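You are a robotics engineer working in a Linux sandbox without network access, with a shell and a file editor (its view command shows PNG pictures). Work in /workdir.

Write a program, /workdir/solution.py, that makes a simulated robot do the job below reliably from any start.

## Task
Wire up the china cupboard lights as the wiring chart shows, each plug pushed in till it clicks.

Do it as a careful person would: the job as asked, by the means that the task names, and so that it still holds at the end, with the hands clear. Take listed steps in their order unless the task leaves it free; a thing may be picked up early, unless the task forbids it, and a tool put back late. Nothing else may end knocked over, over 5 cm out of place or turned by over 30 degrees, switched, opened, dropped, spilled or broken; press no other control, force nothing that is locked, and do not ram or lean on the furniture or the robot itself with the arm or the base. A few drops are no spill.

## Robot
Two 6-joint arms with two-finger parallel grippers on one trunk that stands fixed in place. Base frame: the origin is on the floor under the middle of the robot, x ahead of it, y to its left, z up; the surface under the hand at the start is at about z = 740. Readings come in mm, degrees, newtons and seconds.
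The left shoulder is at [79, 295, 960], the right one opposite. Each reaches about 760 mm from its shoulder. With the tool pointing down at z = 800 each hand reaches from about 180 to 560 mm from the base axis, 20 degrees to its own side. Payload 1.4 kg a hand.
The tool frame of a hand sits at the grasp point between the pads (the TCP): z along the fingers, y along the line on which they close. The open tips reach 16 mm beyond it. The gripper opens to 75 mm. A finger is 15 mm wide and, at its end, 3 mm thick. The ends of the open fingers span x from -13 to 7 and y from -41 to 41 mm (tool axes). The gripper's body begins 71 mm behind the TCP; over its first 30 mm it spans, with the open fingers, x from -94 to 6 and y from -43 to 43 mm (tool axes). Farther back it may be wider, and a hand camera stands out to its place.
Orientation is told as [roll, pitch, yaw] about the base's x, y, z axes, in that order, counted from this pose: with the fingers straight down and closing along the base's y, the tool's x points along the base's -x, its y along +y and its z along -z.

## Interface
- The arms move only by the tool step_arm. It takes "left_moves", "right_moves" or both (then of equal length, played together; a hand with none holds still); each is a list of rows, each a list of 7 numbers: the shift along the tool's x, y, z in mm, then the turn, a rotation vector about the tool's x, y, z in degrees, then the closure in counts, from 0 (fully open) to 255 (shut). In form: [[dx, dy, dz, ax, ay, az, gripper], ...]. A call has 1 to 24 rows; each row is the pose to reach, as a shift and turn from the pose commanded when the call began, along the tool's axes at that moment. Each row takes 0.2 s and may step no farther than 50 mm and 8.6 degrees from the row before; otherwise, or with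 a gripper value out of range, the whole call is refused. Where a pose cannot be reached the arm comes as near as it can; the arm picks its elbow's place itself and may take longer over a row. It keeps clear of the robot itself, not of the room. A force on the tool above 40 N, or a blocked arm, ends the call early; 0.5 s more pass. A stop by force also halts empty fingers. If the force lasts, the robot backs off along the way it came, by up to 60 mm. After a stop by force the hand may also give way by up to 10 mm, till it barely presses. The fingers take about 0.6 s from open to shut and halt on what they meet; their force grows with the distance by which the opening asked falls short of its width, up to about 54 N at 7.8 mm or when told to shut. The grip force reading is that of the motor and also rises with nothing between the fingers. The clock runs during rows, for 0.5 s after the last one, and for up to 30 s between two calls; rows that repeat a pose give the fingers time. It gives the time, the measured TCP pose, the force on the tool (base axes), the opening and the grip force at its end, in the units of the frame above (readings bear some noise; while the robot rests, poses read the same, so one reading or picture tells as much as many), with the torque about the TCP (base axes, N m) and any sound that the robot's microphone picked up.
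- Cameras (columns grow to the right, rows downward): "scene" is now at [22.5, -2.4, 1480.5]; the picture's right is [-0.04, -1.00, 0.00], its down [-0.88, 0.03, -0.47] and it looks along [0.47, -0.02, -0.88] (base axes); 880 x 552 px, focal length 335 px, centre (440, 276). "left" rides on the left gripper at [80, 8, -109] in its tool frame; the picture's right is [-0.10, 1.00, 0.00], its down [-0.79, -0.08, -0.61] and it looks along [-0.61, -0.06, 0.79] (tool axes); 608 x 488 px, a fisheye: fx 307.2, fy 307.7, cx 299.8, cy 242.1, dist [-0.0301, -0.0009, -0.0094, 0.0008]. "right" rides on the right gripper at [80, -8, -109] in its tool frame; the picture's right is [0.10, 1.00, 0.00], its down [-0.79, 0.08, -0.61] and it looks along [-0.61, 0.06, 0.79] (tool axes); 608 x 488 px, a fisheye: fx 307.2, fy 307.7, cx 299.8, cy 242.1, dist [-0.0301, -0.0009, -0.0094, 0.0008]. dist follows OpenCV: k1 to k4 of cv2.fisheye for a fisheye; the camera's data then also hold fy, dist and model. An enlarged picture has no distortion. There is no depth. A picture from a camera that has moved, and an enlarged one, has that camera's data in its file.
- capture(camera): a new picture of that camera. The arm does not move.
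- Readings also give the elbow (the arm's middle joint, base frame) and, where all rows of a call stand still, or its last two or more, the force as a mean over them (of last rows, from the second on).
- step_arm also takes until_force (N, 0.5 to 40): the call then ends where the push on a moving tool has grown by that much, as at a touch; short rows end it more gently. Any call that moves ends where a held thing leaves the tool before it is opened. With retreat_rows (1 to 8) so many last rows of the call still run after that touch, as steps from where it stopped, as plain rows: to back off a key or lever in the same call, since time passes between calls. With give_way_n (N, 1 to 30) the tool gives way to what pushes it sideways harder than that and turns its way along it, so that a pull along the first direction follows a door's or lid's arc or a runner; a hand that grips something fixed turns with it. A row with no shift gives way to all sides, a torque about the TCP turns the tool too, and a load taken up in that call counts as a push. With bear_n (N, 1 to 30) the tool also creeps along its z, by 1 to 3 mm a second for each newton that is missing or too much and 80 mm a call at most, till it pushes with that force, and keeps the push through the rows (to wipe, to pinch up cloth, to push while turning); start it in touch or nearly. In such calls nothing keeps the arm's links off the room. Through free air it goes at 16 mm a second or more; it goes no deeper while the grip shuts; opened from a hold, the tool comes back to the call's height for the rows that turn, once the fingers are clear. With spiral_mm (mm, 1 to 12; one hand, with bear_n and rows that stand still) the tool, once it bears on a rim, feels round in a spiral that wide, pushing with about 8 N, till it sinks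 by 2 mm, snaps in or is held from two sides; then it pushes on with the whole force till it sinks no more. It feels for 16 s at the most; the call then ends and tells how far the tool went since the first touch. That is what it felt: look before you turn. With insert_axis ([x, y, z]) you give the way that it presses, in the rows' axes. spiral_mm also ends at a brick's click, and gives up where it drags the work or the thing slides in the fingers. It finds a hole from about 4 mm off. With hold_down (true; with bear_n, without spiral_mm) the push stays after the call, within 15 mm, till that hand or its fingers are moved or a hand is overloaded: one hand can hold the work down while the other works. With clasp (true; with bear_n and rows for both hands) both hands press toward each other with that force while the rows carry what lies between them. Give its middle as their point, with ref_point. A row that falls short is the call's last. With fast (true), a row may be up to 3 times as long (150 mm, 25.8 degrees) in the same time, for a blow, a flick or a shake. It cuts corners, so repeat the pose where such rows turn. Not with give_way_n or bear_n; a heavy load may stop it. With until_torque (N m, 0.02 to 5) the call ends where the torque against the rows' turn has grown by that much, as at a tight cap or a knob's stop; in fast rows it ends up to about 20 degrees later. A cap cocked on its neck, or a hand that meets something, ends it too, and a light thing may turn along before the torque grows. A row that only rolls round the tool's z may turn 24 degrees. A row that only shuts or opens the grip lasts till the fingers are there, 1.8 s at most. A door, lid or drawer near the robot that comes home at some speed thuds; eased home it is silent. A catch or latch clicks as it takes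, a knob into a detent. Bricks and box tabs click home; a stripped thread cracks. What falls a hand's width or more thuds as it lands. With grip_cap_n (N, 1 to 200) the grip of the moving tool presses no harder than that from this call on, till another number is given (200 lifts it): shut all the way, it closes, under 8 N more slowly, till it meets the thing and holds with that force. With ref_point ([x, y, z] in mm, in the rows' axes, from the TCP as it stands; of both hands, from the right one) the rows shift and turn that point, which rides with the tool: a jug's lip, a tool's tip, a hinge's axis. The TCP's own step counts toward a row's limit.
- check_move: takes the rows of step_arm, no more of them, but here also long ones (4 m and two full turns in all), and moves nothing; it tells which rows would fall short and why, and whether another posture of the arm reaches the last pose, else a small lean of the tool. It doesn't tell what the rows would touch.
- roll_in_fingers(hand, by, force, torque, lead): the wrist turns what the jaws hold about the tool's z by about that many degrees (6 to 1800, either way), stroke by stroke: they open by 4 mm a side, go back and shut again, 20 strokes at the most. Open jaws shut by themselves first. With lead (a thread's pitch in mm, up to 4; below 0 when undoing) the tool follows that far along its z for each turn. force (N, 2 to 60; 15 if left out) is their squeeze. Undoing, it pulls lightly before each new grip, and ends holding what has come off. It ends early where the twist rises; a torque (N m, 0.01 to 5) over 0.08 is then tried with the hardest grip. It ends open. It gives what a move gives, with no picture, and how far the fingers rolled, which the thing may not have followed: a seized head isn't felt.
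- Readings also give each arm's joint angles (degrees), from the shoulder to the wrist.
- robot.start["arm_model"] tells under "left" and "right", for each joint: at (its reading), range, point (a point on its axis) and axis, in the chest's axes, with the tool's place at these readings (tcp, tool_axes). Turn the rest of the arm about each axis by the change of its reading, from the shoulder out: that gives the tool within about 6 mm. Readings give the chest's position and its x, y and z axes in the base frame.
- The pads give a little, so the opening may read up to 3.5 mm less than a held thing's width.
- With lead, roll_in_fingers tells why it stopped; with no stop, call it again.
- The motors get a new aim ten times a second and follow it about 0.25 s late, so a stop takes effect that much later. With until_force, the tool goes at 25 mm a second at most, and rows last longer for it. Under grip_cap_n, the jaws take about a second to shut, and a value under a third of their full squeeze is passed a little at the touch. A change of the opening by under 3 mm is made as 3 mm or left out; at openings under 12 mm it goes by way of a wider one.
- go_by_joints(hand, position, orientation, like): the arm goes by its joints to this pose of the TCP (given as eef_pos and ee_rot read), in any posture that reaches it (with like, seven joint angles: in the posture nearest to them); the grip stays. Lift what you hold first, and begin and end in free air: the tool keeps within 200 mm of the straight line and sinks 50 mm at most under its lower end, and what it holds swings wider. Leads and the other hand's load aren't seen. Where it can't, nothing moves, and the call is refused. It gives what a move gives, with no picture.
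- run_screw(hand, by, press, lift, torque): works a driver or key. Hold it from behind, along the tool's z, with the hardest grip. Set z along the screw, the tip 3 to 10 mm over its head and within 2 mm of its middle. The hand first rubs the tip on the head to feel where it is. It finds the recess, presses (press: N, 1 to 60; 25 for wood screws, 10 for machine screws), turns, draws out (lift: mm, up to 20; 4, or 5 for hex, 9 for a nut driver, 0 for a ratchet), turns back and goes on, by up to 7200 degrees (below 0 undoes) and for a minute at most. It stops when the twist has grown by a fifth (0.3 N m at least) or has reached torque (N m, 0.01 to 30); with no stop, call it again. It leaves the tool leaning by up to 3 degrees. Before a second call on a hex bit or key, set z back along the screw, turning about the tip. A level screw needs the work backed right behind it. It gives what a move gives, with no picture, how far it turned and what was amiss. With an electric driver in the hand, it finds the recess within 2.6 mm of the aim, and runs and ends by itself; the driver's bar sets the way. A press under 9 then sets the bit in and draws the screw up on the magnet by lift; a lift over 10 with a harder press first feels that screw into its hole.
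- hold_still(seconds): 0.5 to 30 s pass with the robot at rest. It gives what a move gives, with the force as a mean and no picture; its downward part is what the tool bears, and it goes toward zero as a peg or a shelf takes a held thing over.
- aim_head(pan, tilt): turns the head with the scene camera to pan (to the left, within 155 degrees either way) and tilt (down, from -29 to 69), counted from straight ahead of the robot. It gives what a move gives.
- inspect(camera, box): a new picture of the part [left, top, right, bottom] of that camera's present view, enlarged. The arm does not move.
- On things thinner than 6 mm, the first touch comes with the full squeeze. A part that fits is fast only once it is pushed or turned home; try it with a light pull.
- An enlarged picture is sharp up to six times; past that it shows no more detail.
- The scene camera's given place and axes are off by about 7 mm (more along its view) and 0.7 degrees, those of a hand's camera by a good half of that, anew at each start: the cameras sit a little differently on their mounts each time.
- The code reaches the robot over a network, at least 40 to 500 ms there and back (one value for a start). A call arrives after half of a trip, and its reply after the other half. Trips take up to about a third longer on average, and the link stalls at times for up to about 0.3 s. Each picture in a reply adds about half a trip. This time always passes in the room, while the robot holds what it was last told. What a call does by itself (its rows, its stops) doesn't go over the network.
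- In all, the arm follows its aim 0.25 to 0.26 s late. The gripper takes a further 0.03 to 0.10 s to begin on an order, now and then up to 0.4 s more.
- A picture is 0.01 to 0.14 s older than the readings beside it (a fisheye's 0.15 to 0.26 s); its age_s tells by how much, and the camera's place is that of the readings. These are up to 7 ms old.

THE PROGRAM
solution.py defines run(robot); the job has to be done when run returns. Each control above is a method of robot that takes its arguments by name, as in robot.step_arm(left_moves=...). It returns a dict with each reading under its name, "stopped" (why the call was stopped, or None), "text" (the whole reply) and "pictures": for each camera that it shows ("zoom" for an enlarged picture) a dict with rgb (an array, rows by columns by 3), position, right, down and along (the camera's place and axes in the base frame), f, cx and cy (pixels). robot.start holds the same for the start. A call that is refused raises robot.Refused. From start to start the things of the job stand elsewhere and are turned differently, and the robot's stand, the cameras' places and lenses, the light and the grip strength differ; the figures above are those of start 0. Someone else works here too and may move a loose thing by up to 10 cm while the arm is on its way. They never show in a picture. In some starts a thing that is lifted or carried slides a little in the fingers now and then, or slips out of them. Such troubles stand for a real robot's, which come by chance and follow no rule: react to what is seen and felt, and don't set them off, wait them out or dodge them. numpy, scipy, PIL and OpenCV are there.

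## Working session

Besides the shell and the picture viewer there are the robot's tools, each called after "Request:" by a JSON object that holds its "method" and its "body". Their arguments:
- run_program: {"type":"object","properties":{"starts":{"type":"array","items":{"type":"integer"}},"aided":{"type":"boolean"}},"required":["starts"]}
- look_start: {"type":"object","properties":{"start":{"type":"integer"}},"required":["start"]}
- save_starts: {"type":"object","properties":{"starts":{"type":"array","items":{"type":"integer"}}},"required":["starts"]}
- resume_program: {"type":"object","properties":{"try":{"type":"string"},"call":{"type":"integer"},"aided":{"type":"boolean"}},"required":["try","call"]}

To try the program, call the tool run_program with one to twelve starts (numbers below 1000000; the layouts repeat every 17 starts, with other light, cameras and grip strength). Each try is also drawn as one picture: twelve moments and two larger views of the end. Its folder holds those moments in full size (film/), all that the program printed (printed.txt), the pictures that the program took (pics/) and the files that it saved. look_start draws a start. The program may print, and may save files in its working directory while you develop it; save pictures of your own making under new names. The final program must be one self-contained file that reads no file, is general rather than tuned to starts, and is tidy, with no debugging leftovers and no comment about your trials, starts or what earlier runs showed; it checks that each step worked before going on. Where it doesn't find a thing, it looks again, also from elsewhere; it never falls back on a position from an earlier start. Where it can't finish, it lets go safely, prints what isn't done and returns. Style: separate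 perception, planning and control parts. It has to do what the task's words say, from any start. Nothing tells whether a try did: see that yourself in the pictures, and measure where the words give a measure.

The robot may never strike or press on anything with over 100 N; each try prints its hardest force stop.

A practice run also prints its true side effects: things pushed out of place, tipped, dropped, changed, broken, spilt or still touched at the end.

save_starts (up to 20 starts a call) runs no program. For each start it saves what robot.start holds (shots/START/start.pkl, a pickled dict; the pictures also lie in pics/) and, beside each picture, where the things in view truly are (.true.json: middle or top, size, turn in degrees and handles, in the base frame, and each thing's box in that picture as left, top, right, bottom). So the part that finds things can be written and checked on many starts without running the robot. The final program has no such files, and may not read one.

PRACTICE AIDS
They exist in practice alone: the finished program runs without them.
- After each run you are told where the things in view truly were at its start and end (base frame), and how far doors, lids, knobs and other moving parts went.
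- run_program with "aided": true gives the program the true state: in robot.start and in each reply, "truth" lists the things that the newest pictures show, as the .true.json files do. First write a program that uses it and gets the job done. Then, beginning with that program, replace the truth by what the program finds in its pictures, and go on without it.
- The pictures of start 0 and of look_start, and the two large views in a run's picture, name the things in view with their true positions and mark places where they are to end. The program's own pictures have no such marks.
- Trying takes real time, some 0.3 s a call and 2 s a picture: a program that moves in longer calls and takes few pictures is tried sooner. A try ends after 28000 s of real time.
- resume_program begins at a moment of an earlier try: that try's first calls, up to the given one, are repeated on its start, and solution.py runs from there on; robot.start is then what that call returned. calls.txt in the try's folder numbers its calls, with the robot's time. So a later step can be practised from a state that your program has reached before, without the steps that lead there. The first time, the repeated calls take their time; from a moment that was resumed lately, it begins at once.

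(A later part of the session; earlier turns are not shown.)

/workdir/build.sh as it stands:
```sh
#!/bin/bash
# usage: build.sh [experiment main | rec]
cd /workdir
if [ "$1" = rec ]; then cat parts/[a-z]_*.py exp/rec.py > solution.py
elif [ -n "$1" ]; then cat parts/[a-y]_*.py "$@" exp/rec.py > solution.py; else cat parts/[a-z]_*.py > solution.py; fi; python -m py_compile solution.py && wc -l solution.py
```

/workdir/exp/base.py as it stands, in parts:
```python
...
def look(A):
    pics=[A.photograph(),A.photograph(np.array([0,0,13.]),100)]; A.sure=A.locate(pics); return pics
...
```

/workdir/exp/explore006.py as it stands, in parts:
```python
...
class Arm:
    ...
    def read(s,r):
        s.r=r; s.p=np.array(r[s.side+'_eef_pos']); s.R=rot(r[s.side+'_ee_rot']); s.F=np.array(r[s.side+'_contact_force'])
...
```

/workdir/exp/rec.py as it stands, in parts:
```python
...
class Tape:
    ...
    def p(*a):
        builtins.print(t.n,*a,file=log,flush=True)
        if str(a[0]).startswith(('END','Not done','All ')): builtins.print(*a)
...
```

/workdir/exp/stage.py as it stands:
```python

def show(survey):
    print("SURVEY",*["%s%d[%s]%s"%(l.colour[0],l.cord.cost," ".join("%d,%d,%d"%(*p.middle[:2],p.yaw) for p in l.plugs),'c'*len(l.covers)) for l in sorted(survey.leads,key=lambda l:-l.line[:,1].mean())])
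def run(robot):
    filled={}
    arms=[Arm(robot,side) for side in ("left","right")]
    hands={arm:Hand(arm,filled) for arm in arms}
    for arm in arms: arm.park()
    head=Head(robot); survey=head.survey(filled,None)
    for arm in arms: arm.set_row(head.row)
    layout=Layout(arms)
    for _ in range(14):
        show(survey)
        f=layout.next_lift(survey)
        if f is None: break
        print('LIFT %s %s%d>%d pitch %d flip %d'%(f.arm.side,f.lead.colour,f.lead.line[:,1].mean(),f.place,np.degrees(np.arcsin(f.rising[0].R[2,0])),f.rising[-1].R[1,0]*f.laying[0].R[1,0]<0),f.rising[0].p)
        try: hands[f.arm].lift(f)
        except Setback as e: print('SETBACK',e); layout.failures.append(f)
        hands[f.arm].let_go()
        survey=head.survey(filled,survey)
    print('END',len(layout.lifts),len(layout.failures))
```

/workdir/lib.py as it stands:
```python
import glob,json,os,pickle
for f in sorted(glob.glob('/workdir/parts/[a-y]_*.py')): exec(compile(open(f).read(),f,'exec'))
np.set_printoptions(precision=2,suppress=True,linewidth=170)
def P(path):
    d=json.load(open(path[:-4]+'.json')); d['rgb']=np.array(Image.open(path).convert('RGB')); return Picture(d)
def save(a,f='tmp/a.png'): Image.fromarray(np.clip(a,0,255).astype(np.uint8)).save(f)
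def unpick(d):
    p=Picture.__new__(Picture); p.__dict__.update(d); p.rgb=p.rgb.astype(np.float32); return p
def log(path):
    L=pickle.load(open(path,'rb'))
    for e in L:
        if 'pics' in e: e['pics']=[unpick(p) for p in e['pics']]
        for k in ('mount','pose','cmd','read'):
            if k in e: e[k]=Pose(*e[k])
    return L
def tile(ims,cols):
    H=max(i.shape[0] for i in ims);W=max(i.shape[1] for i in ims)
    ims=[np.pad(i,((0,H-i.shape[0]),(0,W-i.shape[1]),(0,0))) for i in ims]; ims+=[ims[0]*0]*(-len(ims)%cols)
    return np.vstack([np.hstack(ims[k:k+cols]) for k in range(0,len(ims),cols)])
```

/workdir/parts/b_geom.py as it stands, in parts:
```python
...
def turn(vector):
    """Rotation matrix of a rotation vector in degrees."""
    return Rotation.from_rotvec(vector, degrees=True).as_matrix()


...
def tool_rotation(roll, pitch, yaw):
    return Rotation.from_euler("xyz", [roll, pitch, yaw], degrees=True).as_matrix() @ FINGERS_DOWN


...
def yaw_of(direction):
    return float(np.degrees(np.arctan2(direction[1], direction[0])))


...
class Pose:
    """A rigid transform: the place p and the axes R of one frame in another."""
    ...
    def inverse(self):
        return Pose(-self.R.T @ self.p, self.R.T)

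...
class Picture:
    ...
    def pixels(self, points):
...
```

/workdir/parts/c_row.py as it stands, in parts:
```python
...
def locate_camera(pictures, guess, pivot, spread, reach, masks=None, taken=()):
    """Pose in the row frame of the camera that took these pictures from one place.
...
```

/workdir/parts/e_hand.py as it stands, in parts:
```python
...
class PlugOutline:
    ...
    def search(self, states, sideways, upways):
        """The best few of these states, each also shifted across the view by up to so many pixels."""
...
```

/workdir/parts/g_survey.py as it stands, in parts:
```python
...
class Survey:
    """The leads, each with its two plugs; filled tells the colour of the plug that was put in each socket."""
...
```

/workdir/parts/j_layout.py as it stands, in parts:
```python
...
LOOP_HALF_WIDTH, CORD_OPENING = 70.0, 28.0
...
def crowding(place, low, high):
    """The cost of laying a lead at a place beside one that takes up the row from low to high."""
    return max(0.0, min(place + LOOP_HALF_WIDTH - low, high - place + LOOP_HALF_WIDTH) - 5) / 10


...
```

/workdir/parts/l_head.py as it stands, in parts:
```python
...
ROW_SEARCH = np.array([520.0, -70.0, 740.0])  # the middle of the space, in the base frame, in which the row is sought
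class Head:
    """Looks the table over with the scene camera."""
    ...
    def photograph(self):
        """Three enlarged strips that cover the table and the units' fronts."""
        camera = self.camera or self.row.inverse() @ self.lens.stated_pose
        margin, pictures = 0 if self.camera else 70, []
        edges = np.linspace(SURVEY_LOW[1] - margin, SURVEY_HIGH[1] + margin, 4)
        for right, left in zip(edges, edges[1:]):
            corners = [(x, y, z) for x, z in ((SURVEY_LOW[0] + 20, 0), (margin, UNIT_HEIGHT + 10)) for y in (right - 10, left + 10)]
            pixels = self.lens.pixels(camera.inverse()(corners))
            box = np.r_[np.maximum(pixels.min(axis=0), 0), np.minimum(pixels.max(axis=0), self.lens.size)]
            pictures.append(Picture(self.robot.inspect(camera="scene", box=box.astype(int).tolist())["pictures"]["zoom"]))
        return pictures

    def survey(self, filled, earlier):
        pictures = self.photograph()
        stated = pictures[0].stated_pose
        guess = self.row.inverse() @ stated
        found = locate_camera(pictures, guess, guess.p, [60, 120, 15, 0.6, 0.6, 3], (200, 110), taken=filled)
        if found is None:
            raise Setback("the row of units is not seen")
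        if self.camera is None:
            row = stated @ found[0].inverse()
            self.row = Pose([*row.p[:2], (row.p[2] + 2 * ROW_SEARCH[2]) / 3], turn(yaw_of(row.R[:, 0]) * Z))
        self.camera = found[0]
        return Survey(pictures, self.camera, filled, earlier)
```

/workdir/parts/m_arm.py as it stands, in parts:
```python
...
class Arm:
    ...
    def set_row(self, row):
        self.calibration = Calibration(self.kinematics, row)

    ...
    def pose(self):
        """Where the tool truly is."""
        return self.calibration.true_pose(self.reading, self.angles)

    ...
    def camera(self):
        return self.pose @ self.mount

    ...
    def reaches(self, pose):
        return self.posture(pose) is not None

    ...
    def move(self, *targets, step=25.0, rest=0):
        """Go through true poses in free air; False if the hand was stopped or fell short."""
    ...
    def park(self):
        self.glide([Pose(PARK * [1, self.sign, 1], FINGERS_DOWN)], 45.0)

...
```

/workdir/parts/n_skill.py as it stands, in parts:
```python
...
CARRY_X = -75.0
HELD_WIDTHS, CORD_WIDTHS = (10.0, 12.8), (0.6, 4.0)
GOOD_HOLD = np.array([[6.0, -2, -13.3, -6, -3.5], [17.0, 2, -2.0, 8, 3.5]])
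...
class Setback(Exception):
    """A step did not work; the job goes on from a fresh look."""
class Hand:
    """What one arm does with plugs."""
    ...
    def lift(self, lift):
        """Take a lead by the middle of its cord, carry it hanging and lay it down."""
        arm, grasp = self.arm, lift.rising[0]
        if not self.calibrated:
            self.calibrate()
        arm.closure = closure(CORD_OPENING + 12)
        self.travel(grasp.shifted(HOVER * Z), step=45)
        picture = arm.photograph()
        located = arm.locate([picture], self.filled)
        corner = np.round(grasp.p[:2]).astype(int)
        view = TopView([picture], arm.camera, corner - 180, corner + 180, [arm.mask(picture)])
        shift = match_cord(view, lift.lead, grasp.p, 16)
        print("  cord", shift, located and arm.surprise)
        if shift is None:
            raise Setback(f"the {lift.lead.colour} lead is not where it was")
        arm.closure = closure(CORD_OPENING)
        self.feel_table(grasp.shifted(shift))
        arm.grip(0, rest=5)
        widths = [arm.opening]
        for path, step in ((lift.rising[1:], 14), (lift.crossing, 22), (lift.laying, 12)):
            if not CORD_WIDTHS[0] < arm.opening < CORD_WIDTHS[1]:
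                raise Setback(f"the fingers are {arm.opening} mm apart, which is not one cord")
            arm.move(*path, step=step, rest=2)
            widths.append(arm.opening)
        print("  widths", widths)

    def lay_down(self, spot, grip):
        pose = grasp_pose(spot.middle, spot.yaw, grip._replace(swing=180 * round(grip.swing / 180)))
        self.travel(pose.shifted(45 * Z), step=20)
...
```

```bash
cd /workdir && python - <<'E'
s=open('parts/j_layout.py').read()
s=s.replace("return max(0.0, min(place + LOOP_HALF_WIDTH - low, high - place + LOOP_HALF_WIDTH) - 5) / 10","return (max(0.0, min(place + LOOP_HALF_WIDTH - low, high - place + LOOP_HALF_WIDTH)) / 28) ** 2")
open('parts/j_layout.py','w').write(s)
s=open('parts/l_head.py').read()
i=s.index('    def survey(')
s=s[:i]+'''    def look(self, filled):
        pictures = self.photograph()
        guess = self.row.inverse() @ pictures[0].stated_pose
        found = locate_camera(pictures, guess, guess.p, [60, 120, 15, 0.6, 0.6, 3], (200, 110), taken=filled)
        if found is None:
            raise Setback("the row of units is not seen")
        self.camera = found[0]
        return pictures

    def find_row(self):
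        row = self.look(())[0].stated_pose @ self.camera.inverse()
        self.row = Pose([*row.p[:2], (row.p[2] + 2 * ROW_SEARCH[2]) / 3], turn(yaw_of(row.R[:, 0]) * Z))
        return self.row

    def survey(self, filled, earlier):
        return Survey(self.look(filled), self.camera, filled, earlier)
'''
s=s.replace("SURVEY_LOW[0] + 20, 0","SURVEY_LOW[0], 0")
open('parts/l_head.py','w').write(s)
s=open('parts/n_skill.py').read()
s=s.replace('''        widths = [arm.opening]
        for path, step in ((lift.rising[1:], 14), (lift.crossing, 22), (lift.laying, 12)):
            if not CORD_WIDTHS[0] < arm.opening < CORD_WIDTHS[1]:
                raise Setback(f"the fingers are {arm.opening} mm apart, which is not one cord")
            arm.move(*path, step=step, rest=2)
            widths.append(arm.opening)
''','''        widths = [arm.opening]
        if not CORD_WIDTHS[0] < arm.opening < CORD_WIDTHS[1]:
            raise Setback(f"the fingers closed to {arm.opening} mm, which is not one cord")
        for path, step in ((lift.rising[1:], 10), (lift.crossing, 22), (lift.laying, 10)):
            arm.move(*path, step=step, rest=3)
            widths.append(arm.opening)
            if arm.opening < 0.2:
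                raise Setback("the cord has slipped out")
            if len(widths) == 2: self.debug(lift)
''').replace("(0.6, 4.0)","(0.9, 4.0)")
open('parts/n_skill.py','w').write(s)
s=open('exp/stage.py').read()
s=s.replace('''head=Head(robot); survey=head.survey(filled,None)
    for arm in arms: arm.set_row(head.row)
''','''head=Head(robot); row=head.find_row(); survey=head.survey(filled,None)
    for arm in arms: arm.set_row(row)
    def debug(self,lift):
        if not lift.lead.covers: return
        other=arms[self.arm is arms[0]]; p=self.arm.pose.p
        px=head.lens.pixels(head.camera.inverse()(p*[1,1,0.3])).astype(int)
        robot.inspect(camera='scene',box=[int(px[0]-110),int(px[1]-90),int(px[0]+110),int(px[1]+70)]); self.arm.photograph()
        g=Pose([-170,p[1]+other.sign*330,110],tool_rotation(0,-45,-90*other.sign))
        if other.reaches(g): other.move(g,step=45); other.photograph(); print('SIDE'); other.park()
        else: print('TOP')
    Hand.debug=debug
''').replace("flip %d'%(","flip %d %s'%(").replace("R[1,0]<0),","R[1,0]<0,[(o.colour,int(r)) for o,r in f.lead.covers]),")
open('exp/stage.py','w').write(s)
E
python tmp/lay.py | cut -c1-200; ./build.sh exp/stage.py
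```

```text
[array([-74.7, 219. ,   6.5]), array([-78.3, 270.1,   6.5])] [-206.9  178.8] [-61.9 321.7]
0 [492.   7.] R:w-308>-415(0) R:w-14>-275(0c) L:r129>490(0) L:w323>85(0) L:b-95>245(0) R:w-415>-95(0) L:r490>395(0) t1/5
1 [537.  -1.] R:w-320>-275(0) L:r171>490(0c) L:b-111>245(-14) R:w69>-95(0) L:w377>85(0) L:r490>395(0) t1/5
2 [ 543. -149.] R:w-380>-415(0) R:b-192>-275(0) R:w23>-95(0c) L:r154>490(0) L:w356>85(0) R:b-275>245(-14) R:w-415>-275(0) L:r490>395(0) t1/7
3 [ 538. -133.] R:w-286>-275(0) L:w373>85(0) L:r211>395(0) R:b-127>245(-14c) R:w-51>-95(0) t1/4
5 [ 524. -128.] L:w383>85(0) L:r203>395(0) R:b-115>245(-14) R:w-54>-95(0) t1/4
6 [488. -72.] L:r251>490(0c) R:w-377>-275(0) R:b-101>165(0c) R:w-33>-95(0) L:b165>245(0) L:w355>85(0) L:r490>395(0) t2/7
7 [521. -76.] L:r140>490(0) L:w363>85(0) L:b-90>245(-14) R:w-270>-275(0) R:w-68>-95(0) L:r490>395(0) t1/5
8 [466. -90.] L:r177>395(0) R:b-158>-415(0c) R:w-35>-95(0) L:w281>85(0) R:b-415>245(-14) t1/6
9 [522. -87.] L:r182>490(0) L:b-19>245(-14) R:w21>-95(0) L:w384>85(0) L:r490>395(0) t1/4
10 [555. -86.] L:r199>320(0) R:w-281>-415(0) R:w77>-275(0) R:b-93>165(-14) L:w458>-5(-14) L:r320>395(0) L:b165>245(0) R:w-4>-95(0) R:w-415>85(0) t1/7
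11 [ 538. -135.] R:w-318>-415(0) R:w96>-275(0) R:b-30>-95(0) L:w387>85(0) L:r220>395(0) R:b-94>245(-14) R:w-415>-95(0) t1/5
12 [543. -87.] R:w-65>-415(0c) L:w425>-5(-14) L:r288>395(0) R:w-241>-275(0c) R:b-154>165(-14) R:w-4>-95(0) L:b165>245(0) R:w-415>85(0) t1/8
4 [528. -88.] L:r213>490(0) R:w-282>-415(0) R:w112>-275(0) R:b-144>85(0) R:w-415>-95(0) L:b85>245(0) L:w374>85(0) L:r490>395(0) t1/7
15 [ 485. -187.] L:r189>245(0) L:w418>85(-14) R:w-365>-275(0) L:r245>395(0) R:b-143>245(0) R:w-35>-95(0) t1/5
1739 solution.py
```

Request:
{"method": "run_program", "body": {"starts": [6,12,3,0]}}

```text
start 6: the program ran to its end; ended at 648 s after 334 calls; force stops 0; side effects: none; picture: runs/022_start6/film.png
truly, at the start (base frame, mm): red lead middle [333.0, 167.0, 744.0]; red plug middle [421.0, 159.0, 746.0], turned -112.0 degrees; red plug middle [398.0, 113.0, 746.0], turned -112.0 degrees; blue lead middle [337.0, -184.0, 744.0]; blue plug middle [420.0, -210.0, 746.0], turned -123.0 degrees; blue plug middle [394.0, -251.0, 746.0], turned -126.0 degrees; white lead middle [343.0, 263.0, 743.0]; white plug middle [413.0, 314.0, 746.0], turned -72.0 degrees; white plug middle [429.0, 267.0, 746.0], turned -71.0 degrees; white lead middle [336.0, -128.0, 743.0]; white plug middle [411.0, -78.0, 746.0], turned -73.0 degrees; white plug middle [419.0, -127.0, 747.0], turned -72.0 degrees; white lead middle [355.0, -471.0, 742.0]; white plug middle [432.0, -432.0, 746.0], turned -80.0 degrees; white plug middle [441.0, -481.0, 746.0], turned -80.0 degrees
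truly, at the end (base frame, mm): red lead middle [319.0, 404.0, 742.0]; red plug middle [400.0, 422.0, 747.0], turned -87.0 degrees; red plug middle [402.0, 391.0, 747.0], turned -88.0 degrees; blue lead middle [310.0, 157.0, 743.0]; blue plug middle [390.0, 185.0, 747.0], turned -86.0 degrees; blue plug middle [399.0, 135.0, 747.0], turned -94.0 degrees; white lead middle [313.0, -13.0, 742.0]; white plug middle [389.0, 16.0, 747.0], turned -79.0 degrees; white plug middle [395.0, -4.0, 747.0], turned -72.0 degrees; white lead middle [311.0, -180.0, 742.0]; white plug middle [392.0, -155.0, 747.0], turned -85.0 degrees; white plug middle [393.0, -189.0, 747.0], turned -83.0 degrees; white lead middle [314.0, -359.0, 742.0]; white plug middle [392.0, -337.0, 747.0], turned -88.0 degrees; white plug middle [398.0, -366.0, 747.0], turned -84.0 degrees
END 14 0

start 12: the program ran to its end; ended at 438 s after 225 calls; force stops 0; side effects: none; picture: runs/022_start12/film.png
truly, at the start (base frame, mm): red lead middle [407.0, 206.0, 745.0]; red plug middle [488.0, 176.0, 746.0], turned -129.0 degrees; red plug middle [456.0, 138.0, 746.0], turned -129.0 degrees; blue lead middle [404.0, -241.0, 744.0]; blue plug middle [493.0, -242.0, 747.0], turned -111.0 degrees; blue plug middle [469.0, -287.0, 746.0], turned -103.0 degrees; white lead middle [355.0, 344.0, 742.0]; white plug middle [438.0, 319.0, 746.0], turned -124.0 degrees; white plug middle [410.0, 278.0, 746.0], turned -124.0 degrees; white lead middle [398.0, -163.0, 744.0]; white plug middle [444.0, -106.0, 746.0], turned -62.0 degrees; white plug middle [492.0, -131.0, 746.0], turned -57.0 degrees; white lead middle [345.0, -325.0, 743.0]; white plug middle [433.0, -347.0, 746.0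], turned -120.0 degrees; white plug middle [400.0, -390.0, 746.0], turned -122.0 degrees
truly, at the end (base frame, mm): red lead middle [358.0, 310.0, 743.0]; red plug middle [437.0, 339.0, 747.0], turned -86.0 degrees; red plug middle [446.0, 286.0, 747.0], turned -95.0 degrees; blue lead middle [363.0, 155.0, 742.0]; blue plug middle [439.0, 171.0, 747.0], turned -93.0 degrees; blue plug middle [453.0, 130.0, 747.0], turned -97.0 degrees; white lead middle [364.0, -183.0, 744.0]; white plug middle [445.0, -189.0, 747.0], turned 96.0 degrees; white plug middle [448.0, -161.0, 747.0], turned 97.0 degrees; white lead middle [362.0, -367.0, 742.0]; white plug middle [440.0, -342.0, 747.0], turned -88.0 degrees; white plug middle [446.0, -378.0, 747.0], turned -83.0 degrees; white lead middle [362.0, -6.0, 744.0]; white plug middle [441.0, -38.0, 747.0], turned 82.0 degrees; white plug middle [456.0, 27.0, 747.0], turned 103.0 degrees
END 9 0

start 3: the program ran to its end; ended at 273 s after 150 calls; force stops 0; side effects: none; picture: runs/022_start3/film.png
truly, at the start (base frame, mm): red lead middle [309.0, 79.0, 742.0]; red plug middle [393.0, 59.0, 746.0], turned -120.0 degrees; red plug middle [368.0, 16.0, 746.0], turned -120.0 degrees; blue lead middle [384.0, -262.0, 744.0]; blue plug middle [469.0, -279.0, 746.0], turned -119.0 degrees; blue plug middle [445.0, -323.0, 746.0], turned -119.0 degrees; white lead middle [317.0, 240.0, 742.0]; white plug middle [402.0, 225.0, 746.0], turned -117.0 degrees; white plug middle [379.0, 181.0, 746.0], turned -117.0 degrees; white lead middle [381.0, -194.0, 743.0]; white plug middle [460.0, -159.0, 746.0], turned -83.0 degrees; white plug middle [466.0, -207.0, 747.0], turned -82.0 degrees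; white lead middle [308.0, -430.0, 742.0]; white plug middle [384.0, -388.0, 746.0], turned -78.0 degrees; white plug middle [394.0, -437.0, 746.0], turned -78.0 degrees
truly, at the end (base frame, mm): red lead middle [351.0, 258.0, 742.0]; red plug middle [434.0, 288.0, 747.0], turned -86.0 degrees; red plug middle [441.0, 213.0, 747.0], turned -106.0 degrees; blue lead middle [359.0, 108.0, 743.0]; blue plug middle [437.0, 125.0, 747.0], turned -95.0 degrees; blue plug middle [446.0, 68.0, 747.0], turned -118.0 degrees; white lead middle [363.0, -62.0, 742.0]; white plug middle [440.0, -44.0, 747.0], turned -94.0 degrees; white plug middle [451.0, -84.0, 747.0], turned -92.0 degrees; white lead middle [362.0, -228.0, 742.0]; white plug middle [441.0, -199.0, 747.0], turned -81.0 degrees; white plug middle [440.0, -226.0, 747.0], turned -75.0 degrees; white lead middle [309.0, -430.0, 742.0]; white plug middle [384.0, -388.0, 747.0], turned -78.0 degrees; white plug middle [394.0, -437.0, 746.0], turned -78.0 degrees
END 6 1

start 0: the program ran to its end; ended at 371 s after 176 calls; force stops 0; side effects: none; picture: runs/022_start0/film.png
truly, at the start (base frame, mm): red lead middle [344.0, 139.0, 742.0]; red plug middle [421.0, 177.0, 746.0], turned -80.0 degrees; red plug middle [429.0, 128.0, 746.0], turned -81.0 degrees; blue lead middle [335.0, -81.0, 743.0]; blue plug middle [426.0, -100.0, 746.0], turned -116.0 degrees; blue plug middle [392.0, -137.0, 746.0], turned -116.0 degrees; white lead middle [304.0, 330.0, 742.0]; white plug middle [369.0, 388.0, 746.0], turned -65.0 degrees; white plug middle [390.0, 342.0, 746.0], turned -65.0 degrees; white lead middle [343.0, -4.0, 745.0]; white plug middle [424.0, 23.0, 746.0], turned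 -88.0 degrees; white plug middle [428.0, -29.0, 746.0], turned -91.0 degrees; white lead middle [279.0, -296.0, 742.0]; white plug middle [365.0, -291.0, 746.0], turned -103.0 degrees; white plug middle [354.0, -340.0, 746.0], turned -103.0 degrees
truly, at the end (base frame, mm): red lead middle [316.0, 402.0, 744.0]; red plug middle [396.0, 368.0, 747.0], turned 79.0 degrees; red plug middle [400.0, 412.0, 747.0], turned 84.0 degrees; blue lead middle [314.0, 255.0, 742.0]; blue plug middle [394.0, 277.0, 747.0], turned -90.0 degrees; blue plug middle [402.0, 228.0, 747.0], turned -97.0 degrees; white lead middle [308.0, 102.0, 742.0]; white plug middle [393.0, 130.0, 747.0], turned -88.0 degrees; white plug middle [395.0, 54.0, 747.0], turned -108.0 degrees; white lead middle [311.0, -262.0, 742.0]; white plug middle [389.0, -238.0, 747.0], turned -87.0 degrees; white plug middle [394.0, -269.0, 747.0], turned -80.0 degrees; white lead middle [313.0, -89.0, 744.0]; white plug middle [392.0, -116.0, 747.0], turned 84.0 degrees; white plug middle [400.0, -78.0, 747.0], turned 87.0 degrees
END 7 0
```

```bash
cd /workdir && for s in 6 12 3 0; do echo == $s; python - <<E
L=open('runs/022_start$s/log.txt').read().splitlines(); o=''
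import re
for l in L:
    if 'LIFT' in l: o=l.split('[-')[0][:70]; pl=int(re.search(r'>(-?\d+)',l).group(1))
    elif 'widths' in l: o+=' w'+l.split('widths')[1].split(',')[0]
    elif 'SIDE' in l or 'TOP' in l or 'SETBACK' in l: o+=' '+l
    elif 'SURVEY' in l and o:
        ls=re.findall(r'\w\d+\[(-?\d+),(-?\d+),(-?\d+) (-?\d+),(-?\d+),(-?\d+)\]',l); b=min(ls,key=lambda q:abs((int(q[1])+int(q[4]))/2-pl)); print(o,'->',l.split()[0],','.join(b[:3]),','.join(b[3:]))
E
done
```

```text
== 6
10 LIFT left red251>490 pitch 0 flip 0 [('white', 135)]  32 SIDE w [2.3 -> 43 -73,470,-2 -79,507,-2
43 LIFT left red487>490 pitch 0 flip 0 []  w [2.3 -> 64 -75,473,2 -80,512,2
64 LIFT left red489>490 pitch 0 flip 0 []  w [2.3 -> 85 -81,477,2 -83,514,4
85 LIFT right blue-101>165 pitch 0 flip 0 [('white', 113)]  107 SIDE w [1.9 -> 118 -97,116,-22 -88,148,-28
118 LIFT left red490>490 pitch 0 flip 0 []  w [2.3 -> 139 -82,477,2 -84,516,6
139 LIFT left blue160>245 pitch 0 flip 0 []  w [1.9 -> 160 -93,258,14 -113,291,6
160 LIFT left red489>490 pitch 0 flip 0 []  w [2.3 -> 181 -80,473,0 -83,511,2
181 LIFT left red488>490 pitch 0 flip 0 []  w [2.3 -> 202 -84,513,6 -81,475,0
202 LIFT left red489>490 pitch 0 flip 0 []  w [2.3 -> 223 -82,477,2 -82,510,4
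223 LIFT left red490>490 pitch 0 flip 0 []  w [2.3 -> 244 -82,512,2 -81,480,4
244 LIFT left blue259>245 pitch 0 flip 0 []  w [2.3 -> 265 -85,224,-4 -106,286,6
265 LIFT right white-377>-275 pitch 0 flip 0 []  w [1.9 -> 287 -85,-276,6 -91,-247,2
287 LIFT right white-36>-95 pitch 0 flip 0 []  w [1.9 -> 308 -90,-65,6 -89,-99,6
== 12
10 LIFT right white-241>-275 pitch 0 flip 0 [('blue', 144)]  32 SIDE w [1.9 -> 43 -87,-280,2 -97,-186,34
43 LIFT right white-254>-415 pitch 0 flip 0 []  w [1.9 -> 64 -82,-428,-2 -85,-368,12
64 LIFT right white-65>-275 pitch 0 flip 0 [('blue', 100)]  79 SIDE w [1.9 -> 90 -87,-285,8 -92,-255,4
90 LIFT left white425>-5 pitch -14 flip 1 []  w [1.9 -> 119 -89,-14,0 -86,9,0
119 LIFT left red287>395 pitch 0 flip 0 []  w [1.7 -> 140 -96,429,4 -87,375,-4
140 LIFT right blue-155>165 pitch 0 flip 0 []  w [2.0 -> 161 -92,159,8 -95,187,4
161 LIFT left blue166>245 pitch 0 flip 0 []  w [1.9 -> 182 -94,260,-2 -81,219,-6
182 LIFT right white-2>-95 pitch 0 flip 0 []  w [1.7 -> 203 -85,-71,6 -88,-99,6
203 LIFT right white-400>85 pitch 0 flip 1 []  w [1.7 -> 225 -77,117,12 -92,51,-6
== 3
10 LIFT right white-286>-275 pitch 0 flip 0 []  26 SETBACK the fingers closed to 7.1 mm, which is not one cord -> 33 -138,-297,12 -149,-248,14
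33 LIFT left white373>85 pitch 0 flip 0 []  w [1.7 -> 61 -82,58,-4 -93,95,-4
61 LIFT left red211>395 pitch 0 flip 0 []  w [2.0 -> 82 -99,428,4 -92,352,-16
82 LIFT right blue-127>245 pitch -14 flip 0 [('white', 116)]  97 SIDE w [1.7 -> 108 -100,198,-22 -104,224,-40
108 LIFT left blue241>245 pitch 0 flip 0 []  w [2.0 -> 129 -97,264,-6 -88,207,-26
129 LIFT right white-60>-95 pitch 0 flip 0 []  w [2.0 -> 150 -91,-59,8 -93,-85,14
== 0
10 LIFT right white-308>-415 pitch 0 flip 0 []  w [1.9 -> 38 -86,-422,0 -92,-375,6
38 LIFT right white-14>-275 pitch 0 flip 0 [('blue', 155)]  51 TOP w [2.3 -> 61 -90,-276,10 -94,-248,2
61 LIFT left red129>490 pitch 0 flip 1 []  w [1.9 -> 90 -82,451,-4 -78,486,-6
90 LIFT left white323>85 pitch 0 flip 0 []  w [2.3 -> 111 -88,43,-18 -89,120,2
111 LIFT left red473>395 pitch 0 flip 0 []  w [1.9 -> 132 -83,401,-6 -87,358,-10
132 LIFT left blue-95>245 pitch 0 flip 0 []  w [1.9 -> 154 -89,266,2 -81,218,-8
154 LIFT right white-401>-95 pitch 0 flip 1 []  w [2.3 -> 176 -82,-88,-2 -91,-125,-6
```

```bash
cd /workdir && python view.py cols=4 w=420 022_6:27,31,102,106 022_12:27,31,74,78 022_3:92,96 022_0:50,51 && cp tmp/a.png tmp/b.png && python view.py cols=3 w=600 022_6:s43,s118 022_12:s43,s90 022_3:s33,s108 022_0:s61,s176 022_12:s225
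```

```text
Traceback (most recent call last):
  File "/workdir/view.py", line 26, in <module>
    e=tape(run)[int(n)]; im=pic(run,int(n))['rgb']
                            ~~~^^^^^^^^^^^^
  File "/workdir/view.py", line 9, in pic
    def pic(run,n): return list(_unpack(tape(run)[n][2])['pictures'].values())[0]
                           ~~~~~~~~~~~~~~~~~~~~~~~~~~~~~~~~~~~~~~~~~~~~~~~~~~~^^^
IndexError: list index out of range
```

View /workdir/tmp/b.png

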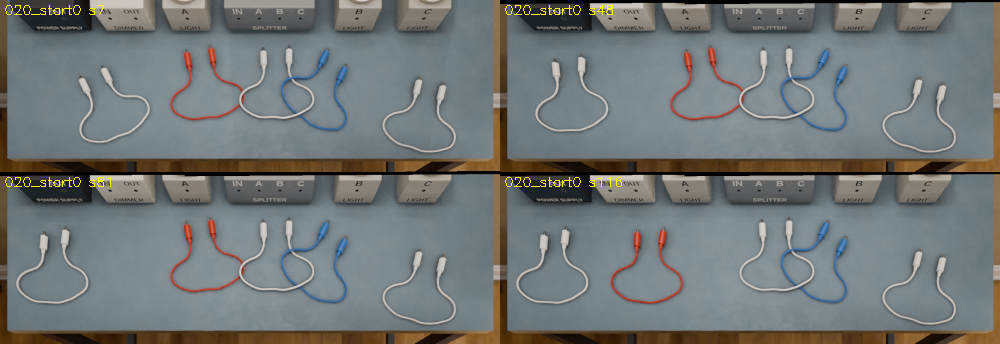

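View /workdir/tmp/a.png

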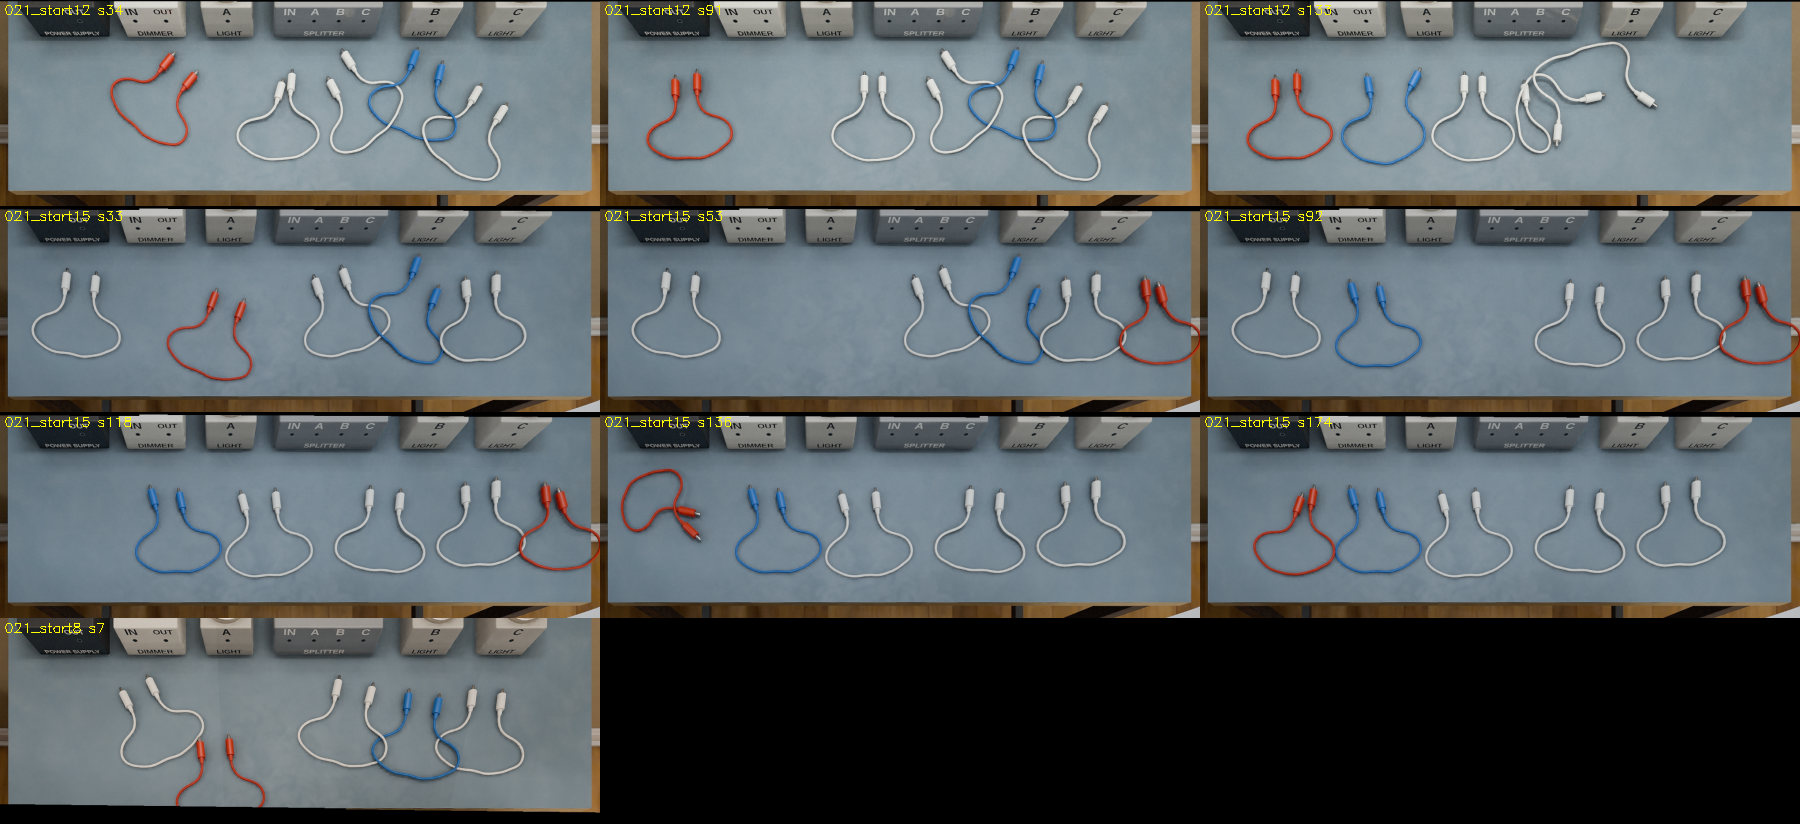

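```bash
cd /workdir && python view.py cols=3 w=560 022_6:s43,s118 022_12:s43,s90 022_3:s33,s108 022_0:s61,s176 022_12:s225; sed -n 2,8p runs/022_start3/log.txt | cut -c1-200
```

```text
10 LIFT right white-286>-275 pitch 0 flip 0 [] [-264.  -296.8   16. ]
16 right mount [  79.6   -7.5 -110. ] [  83.8  -11.2 -109.7] [  83.8  -11.2 -109.7] 3
20   cord [-5. -2.  0.] False
25   felt [ 0.6 -0.7 -1.4] [-1.8  0.4  6.1]
26 SETBACK the fingers closed to 7.1 mm, which is not one cord
33 SURVEY w7[-131,364,-26 -154,320,-26] r6[-165,155,-30 -140,198,-30] w9[-66,-66,10 -73,-18,6]c b7[-88,-183,-28 -64,-139,-28]c w6[-138,-297,12 -149,-248,14]
33 LIFT left white373>85 pitch 0 flip 0 [] [-252.2  395.1   16. ]
```

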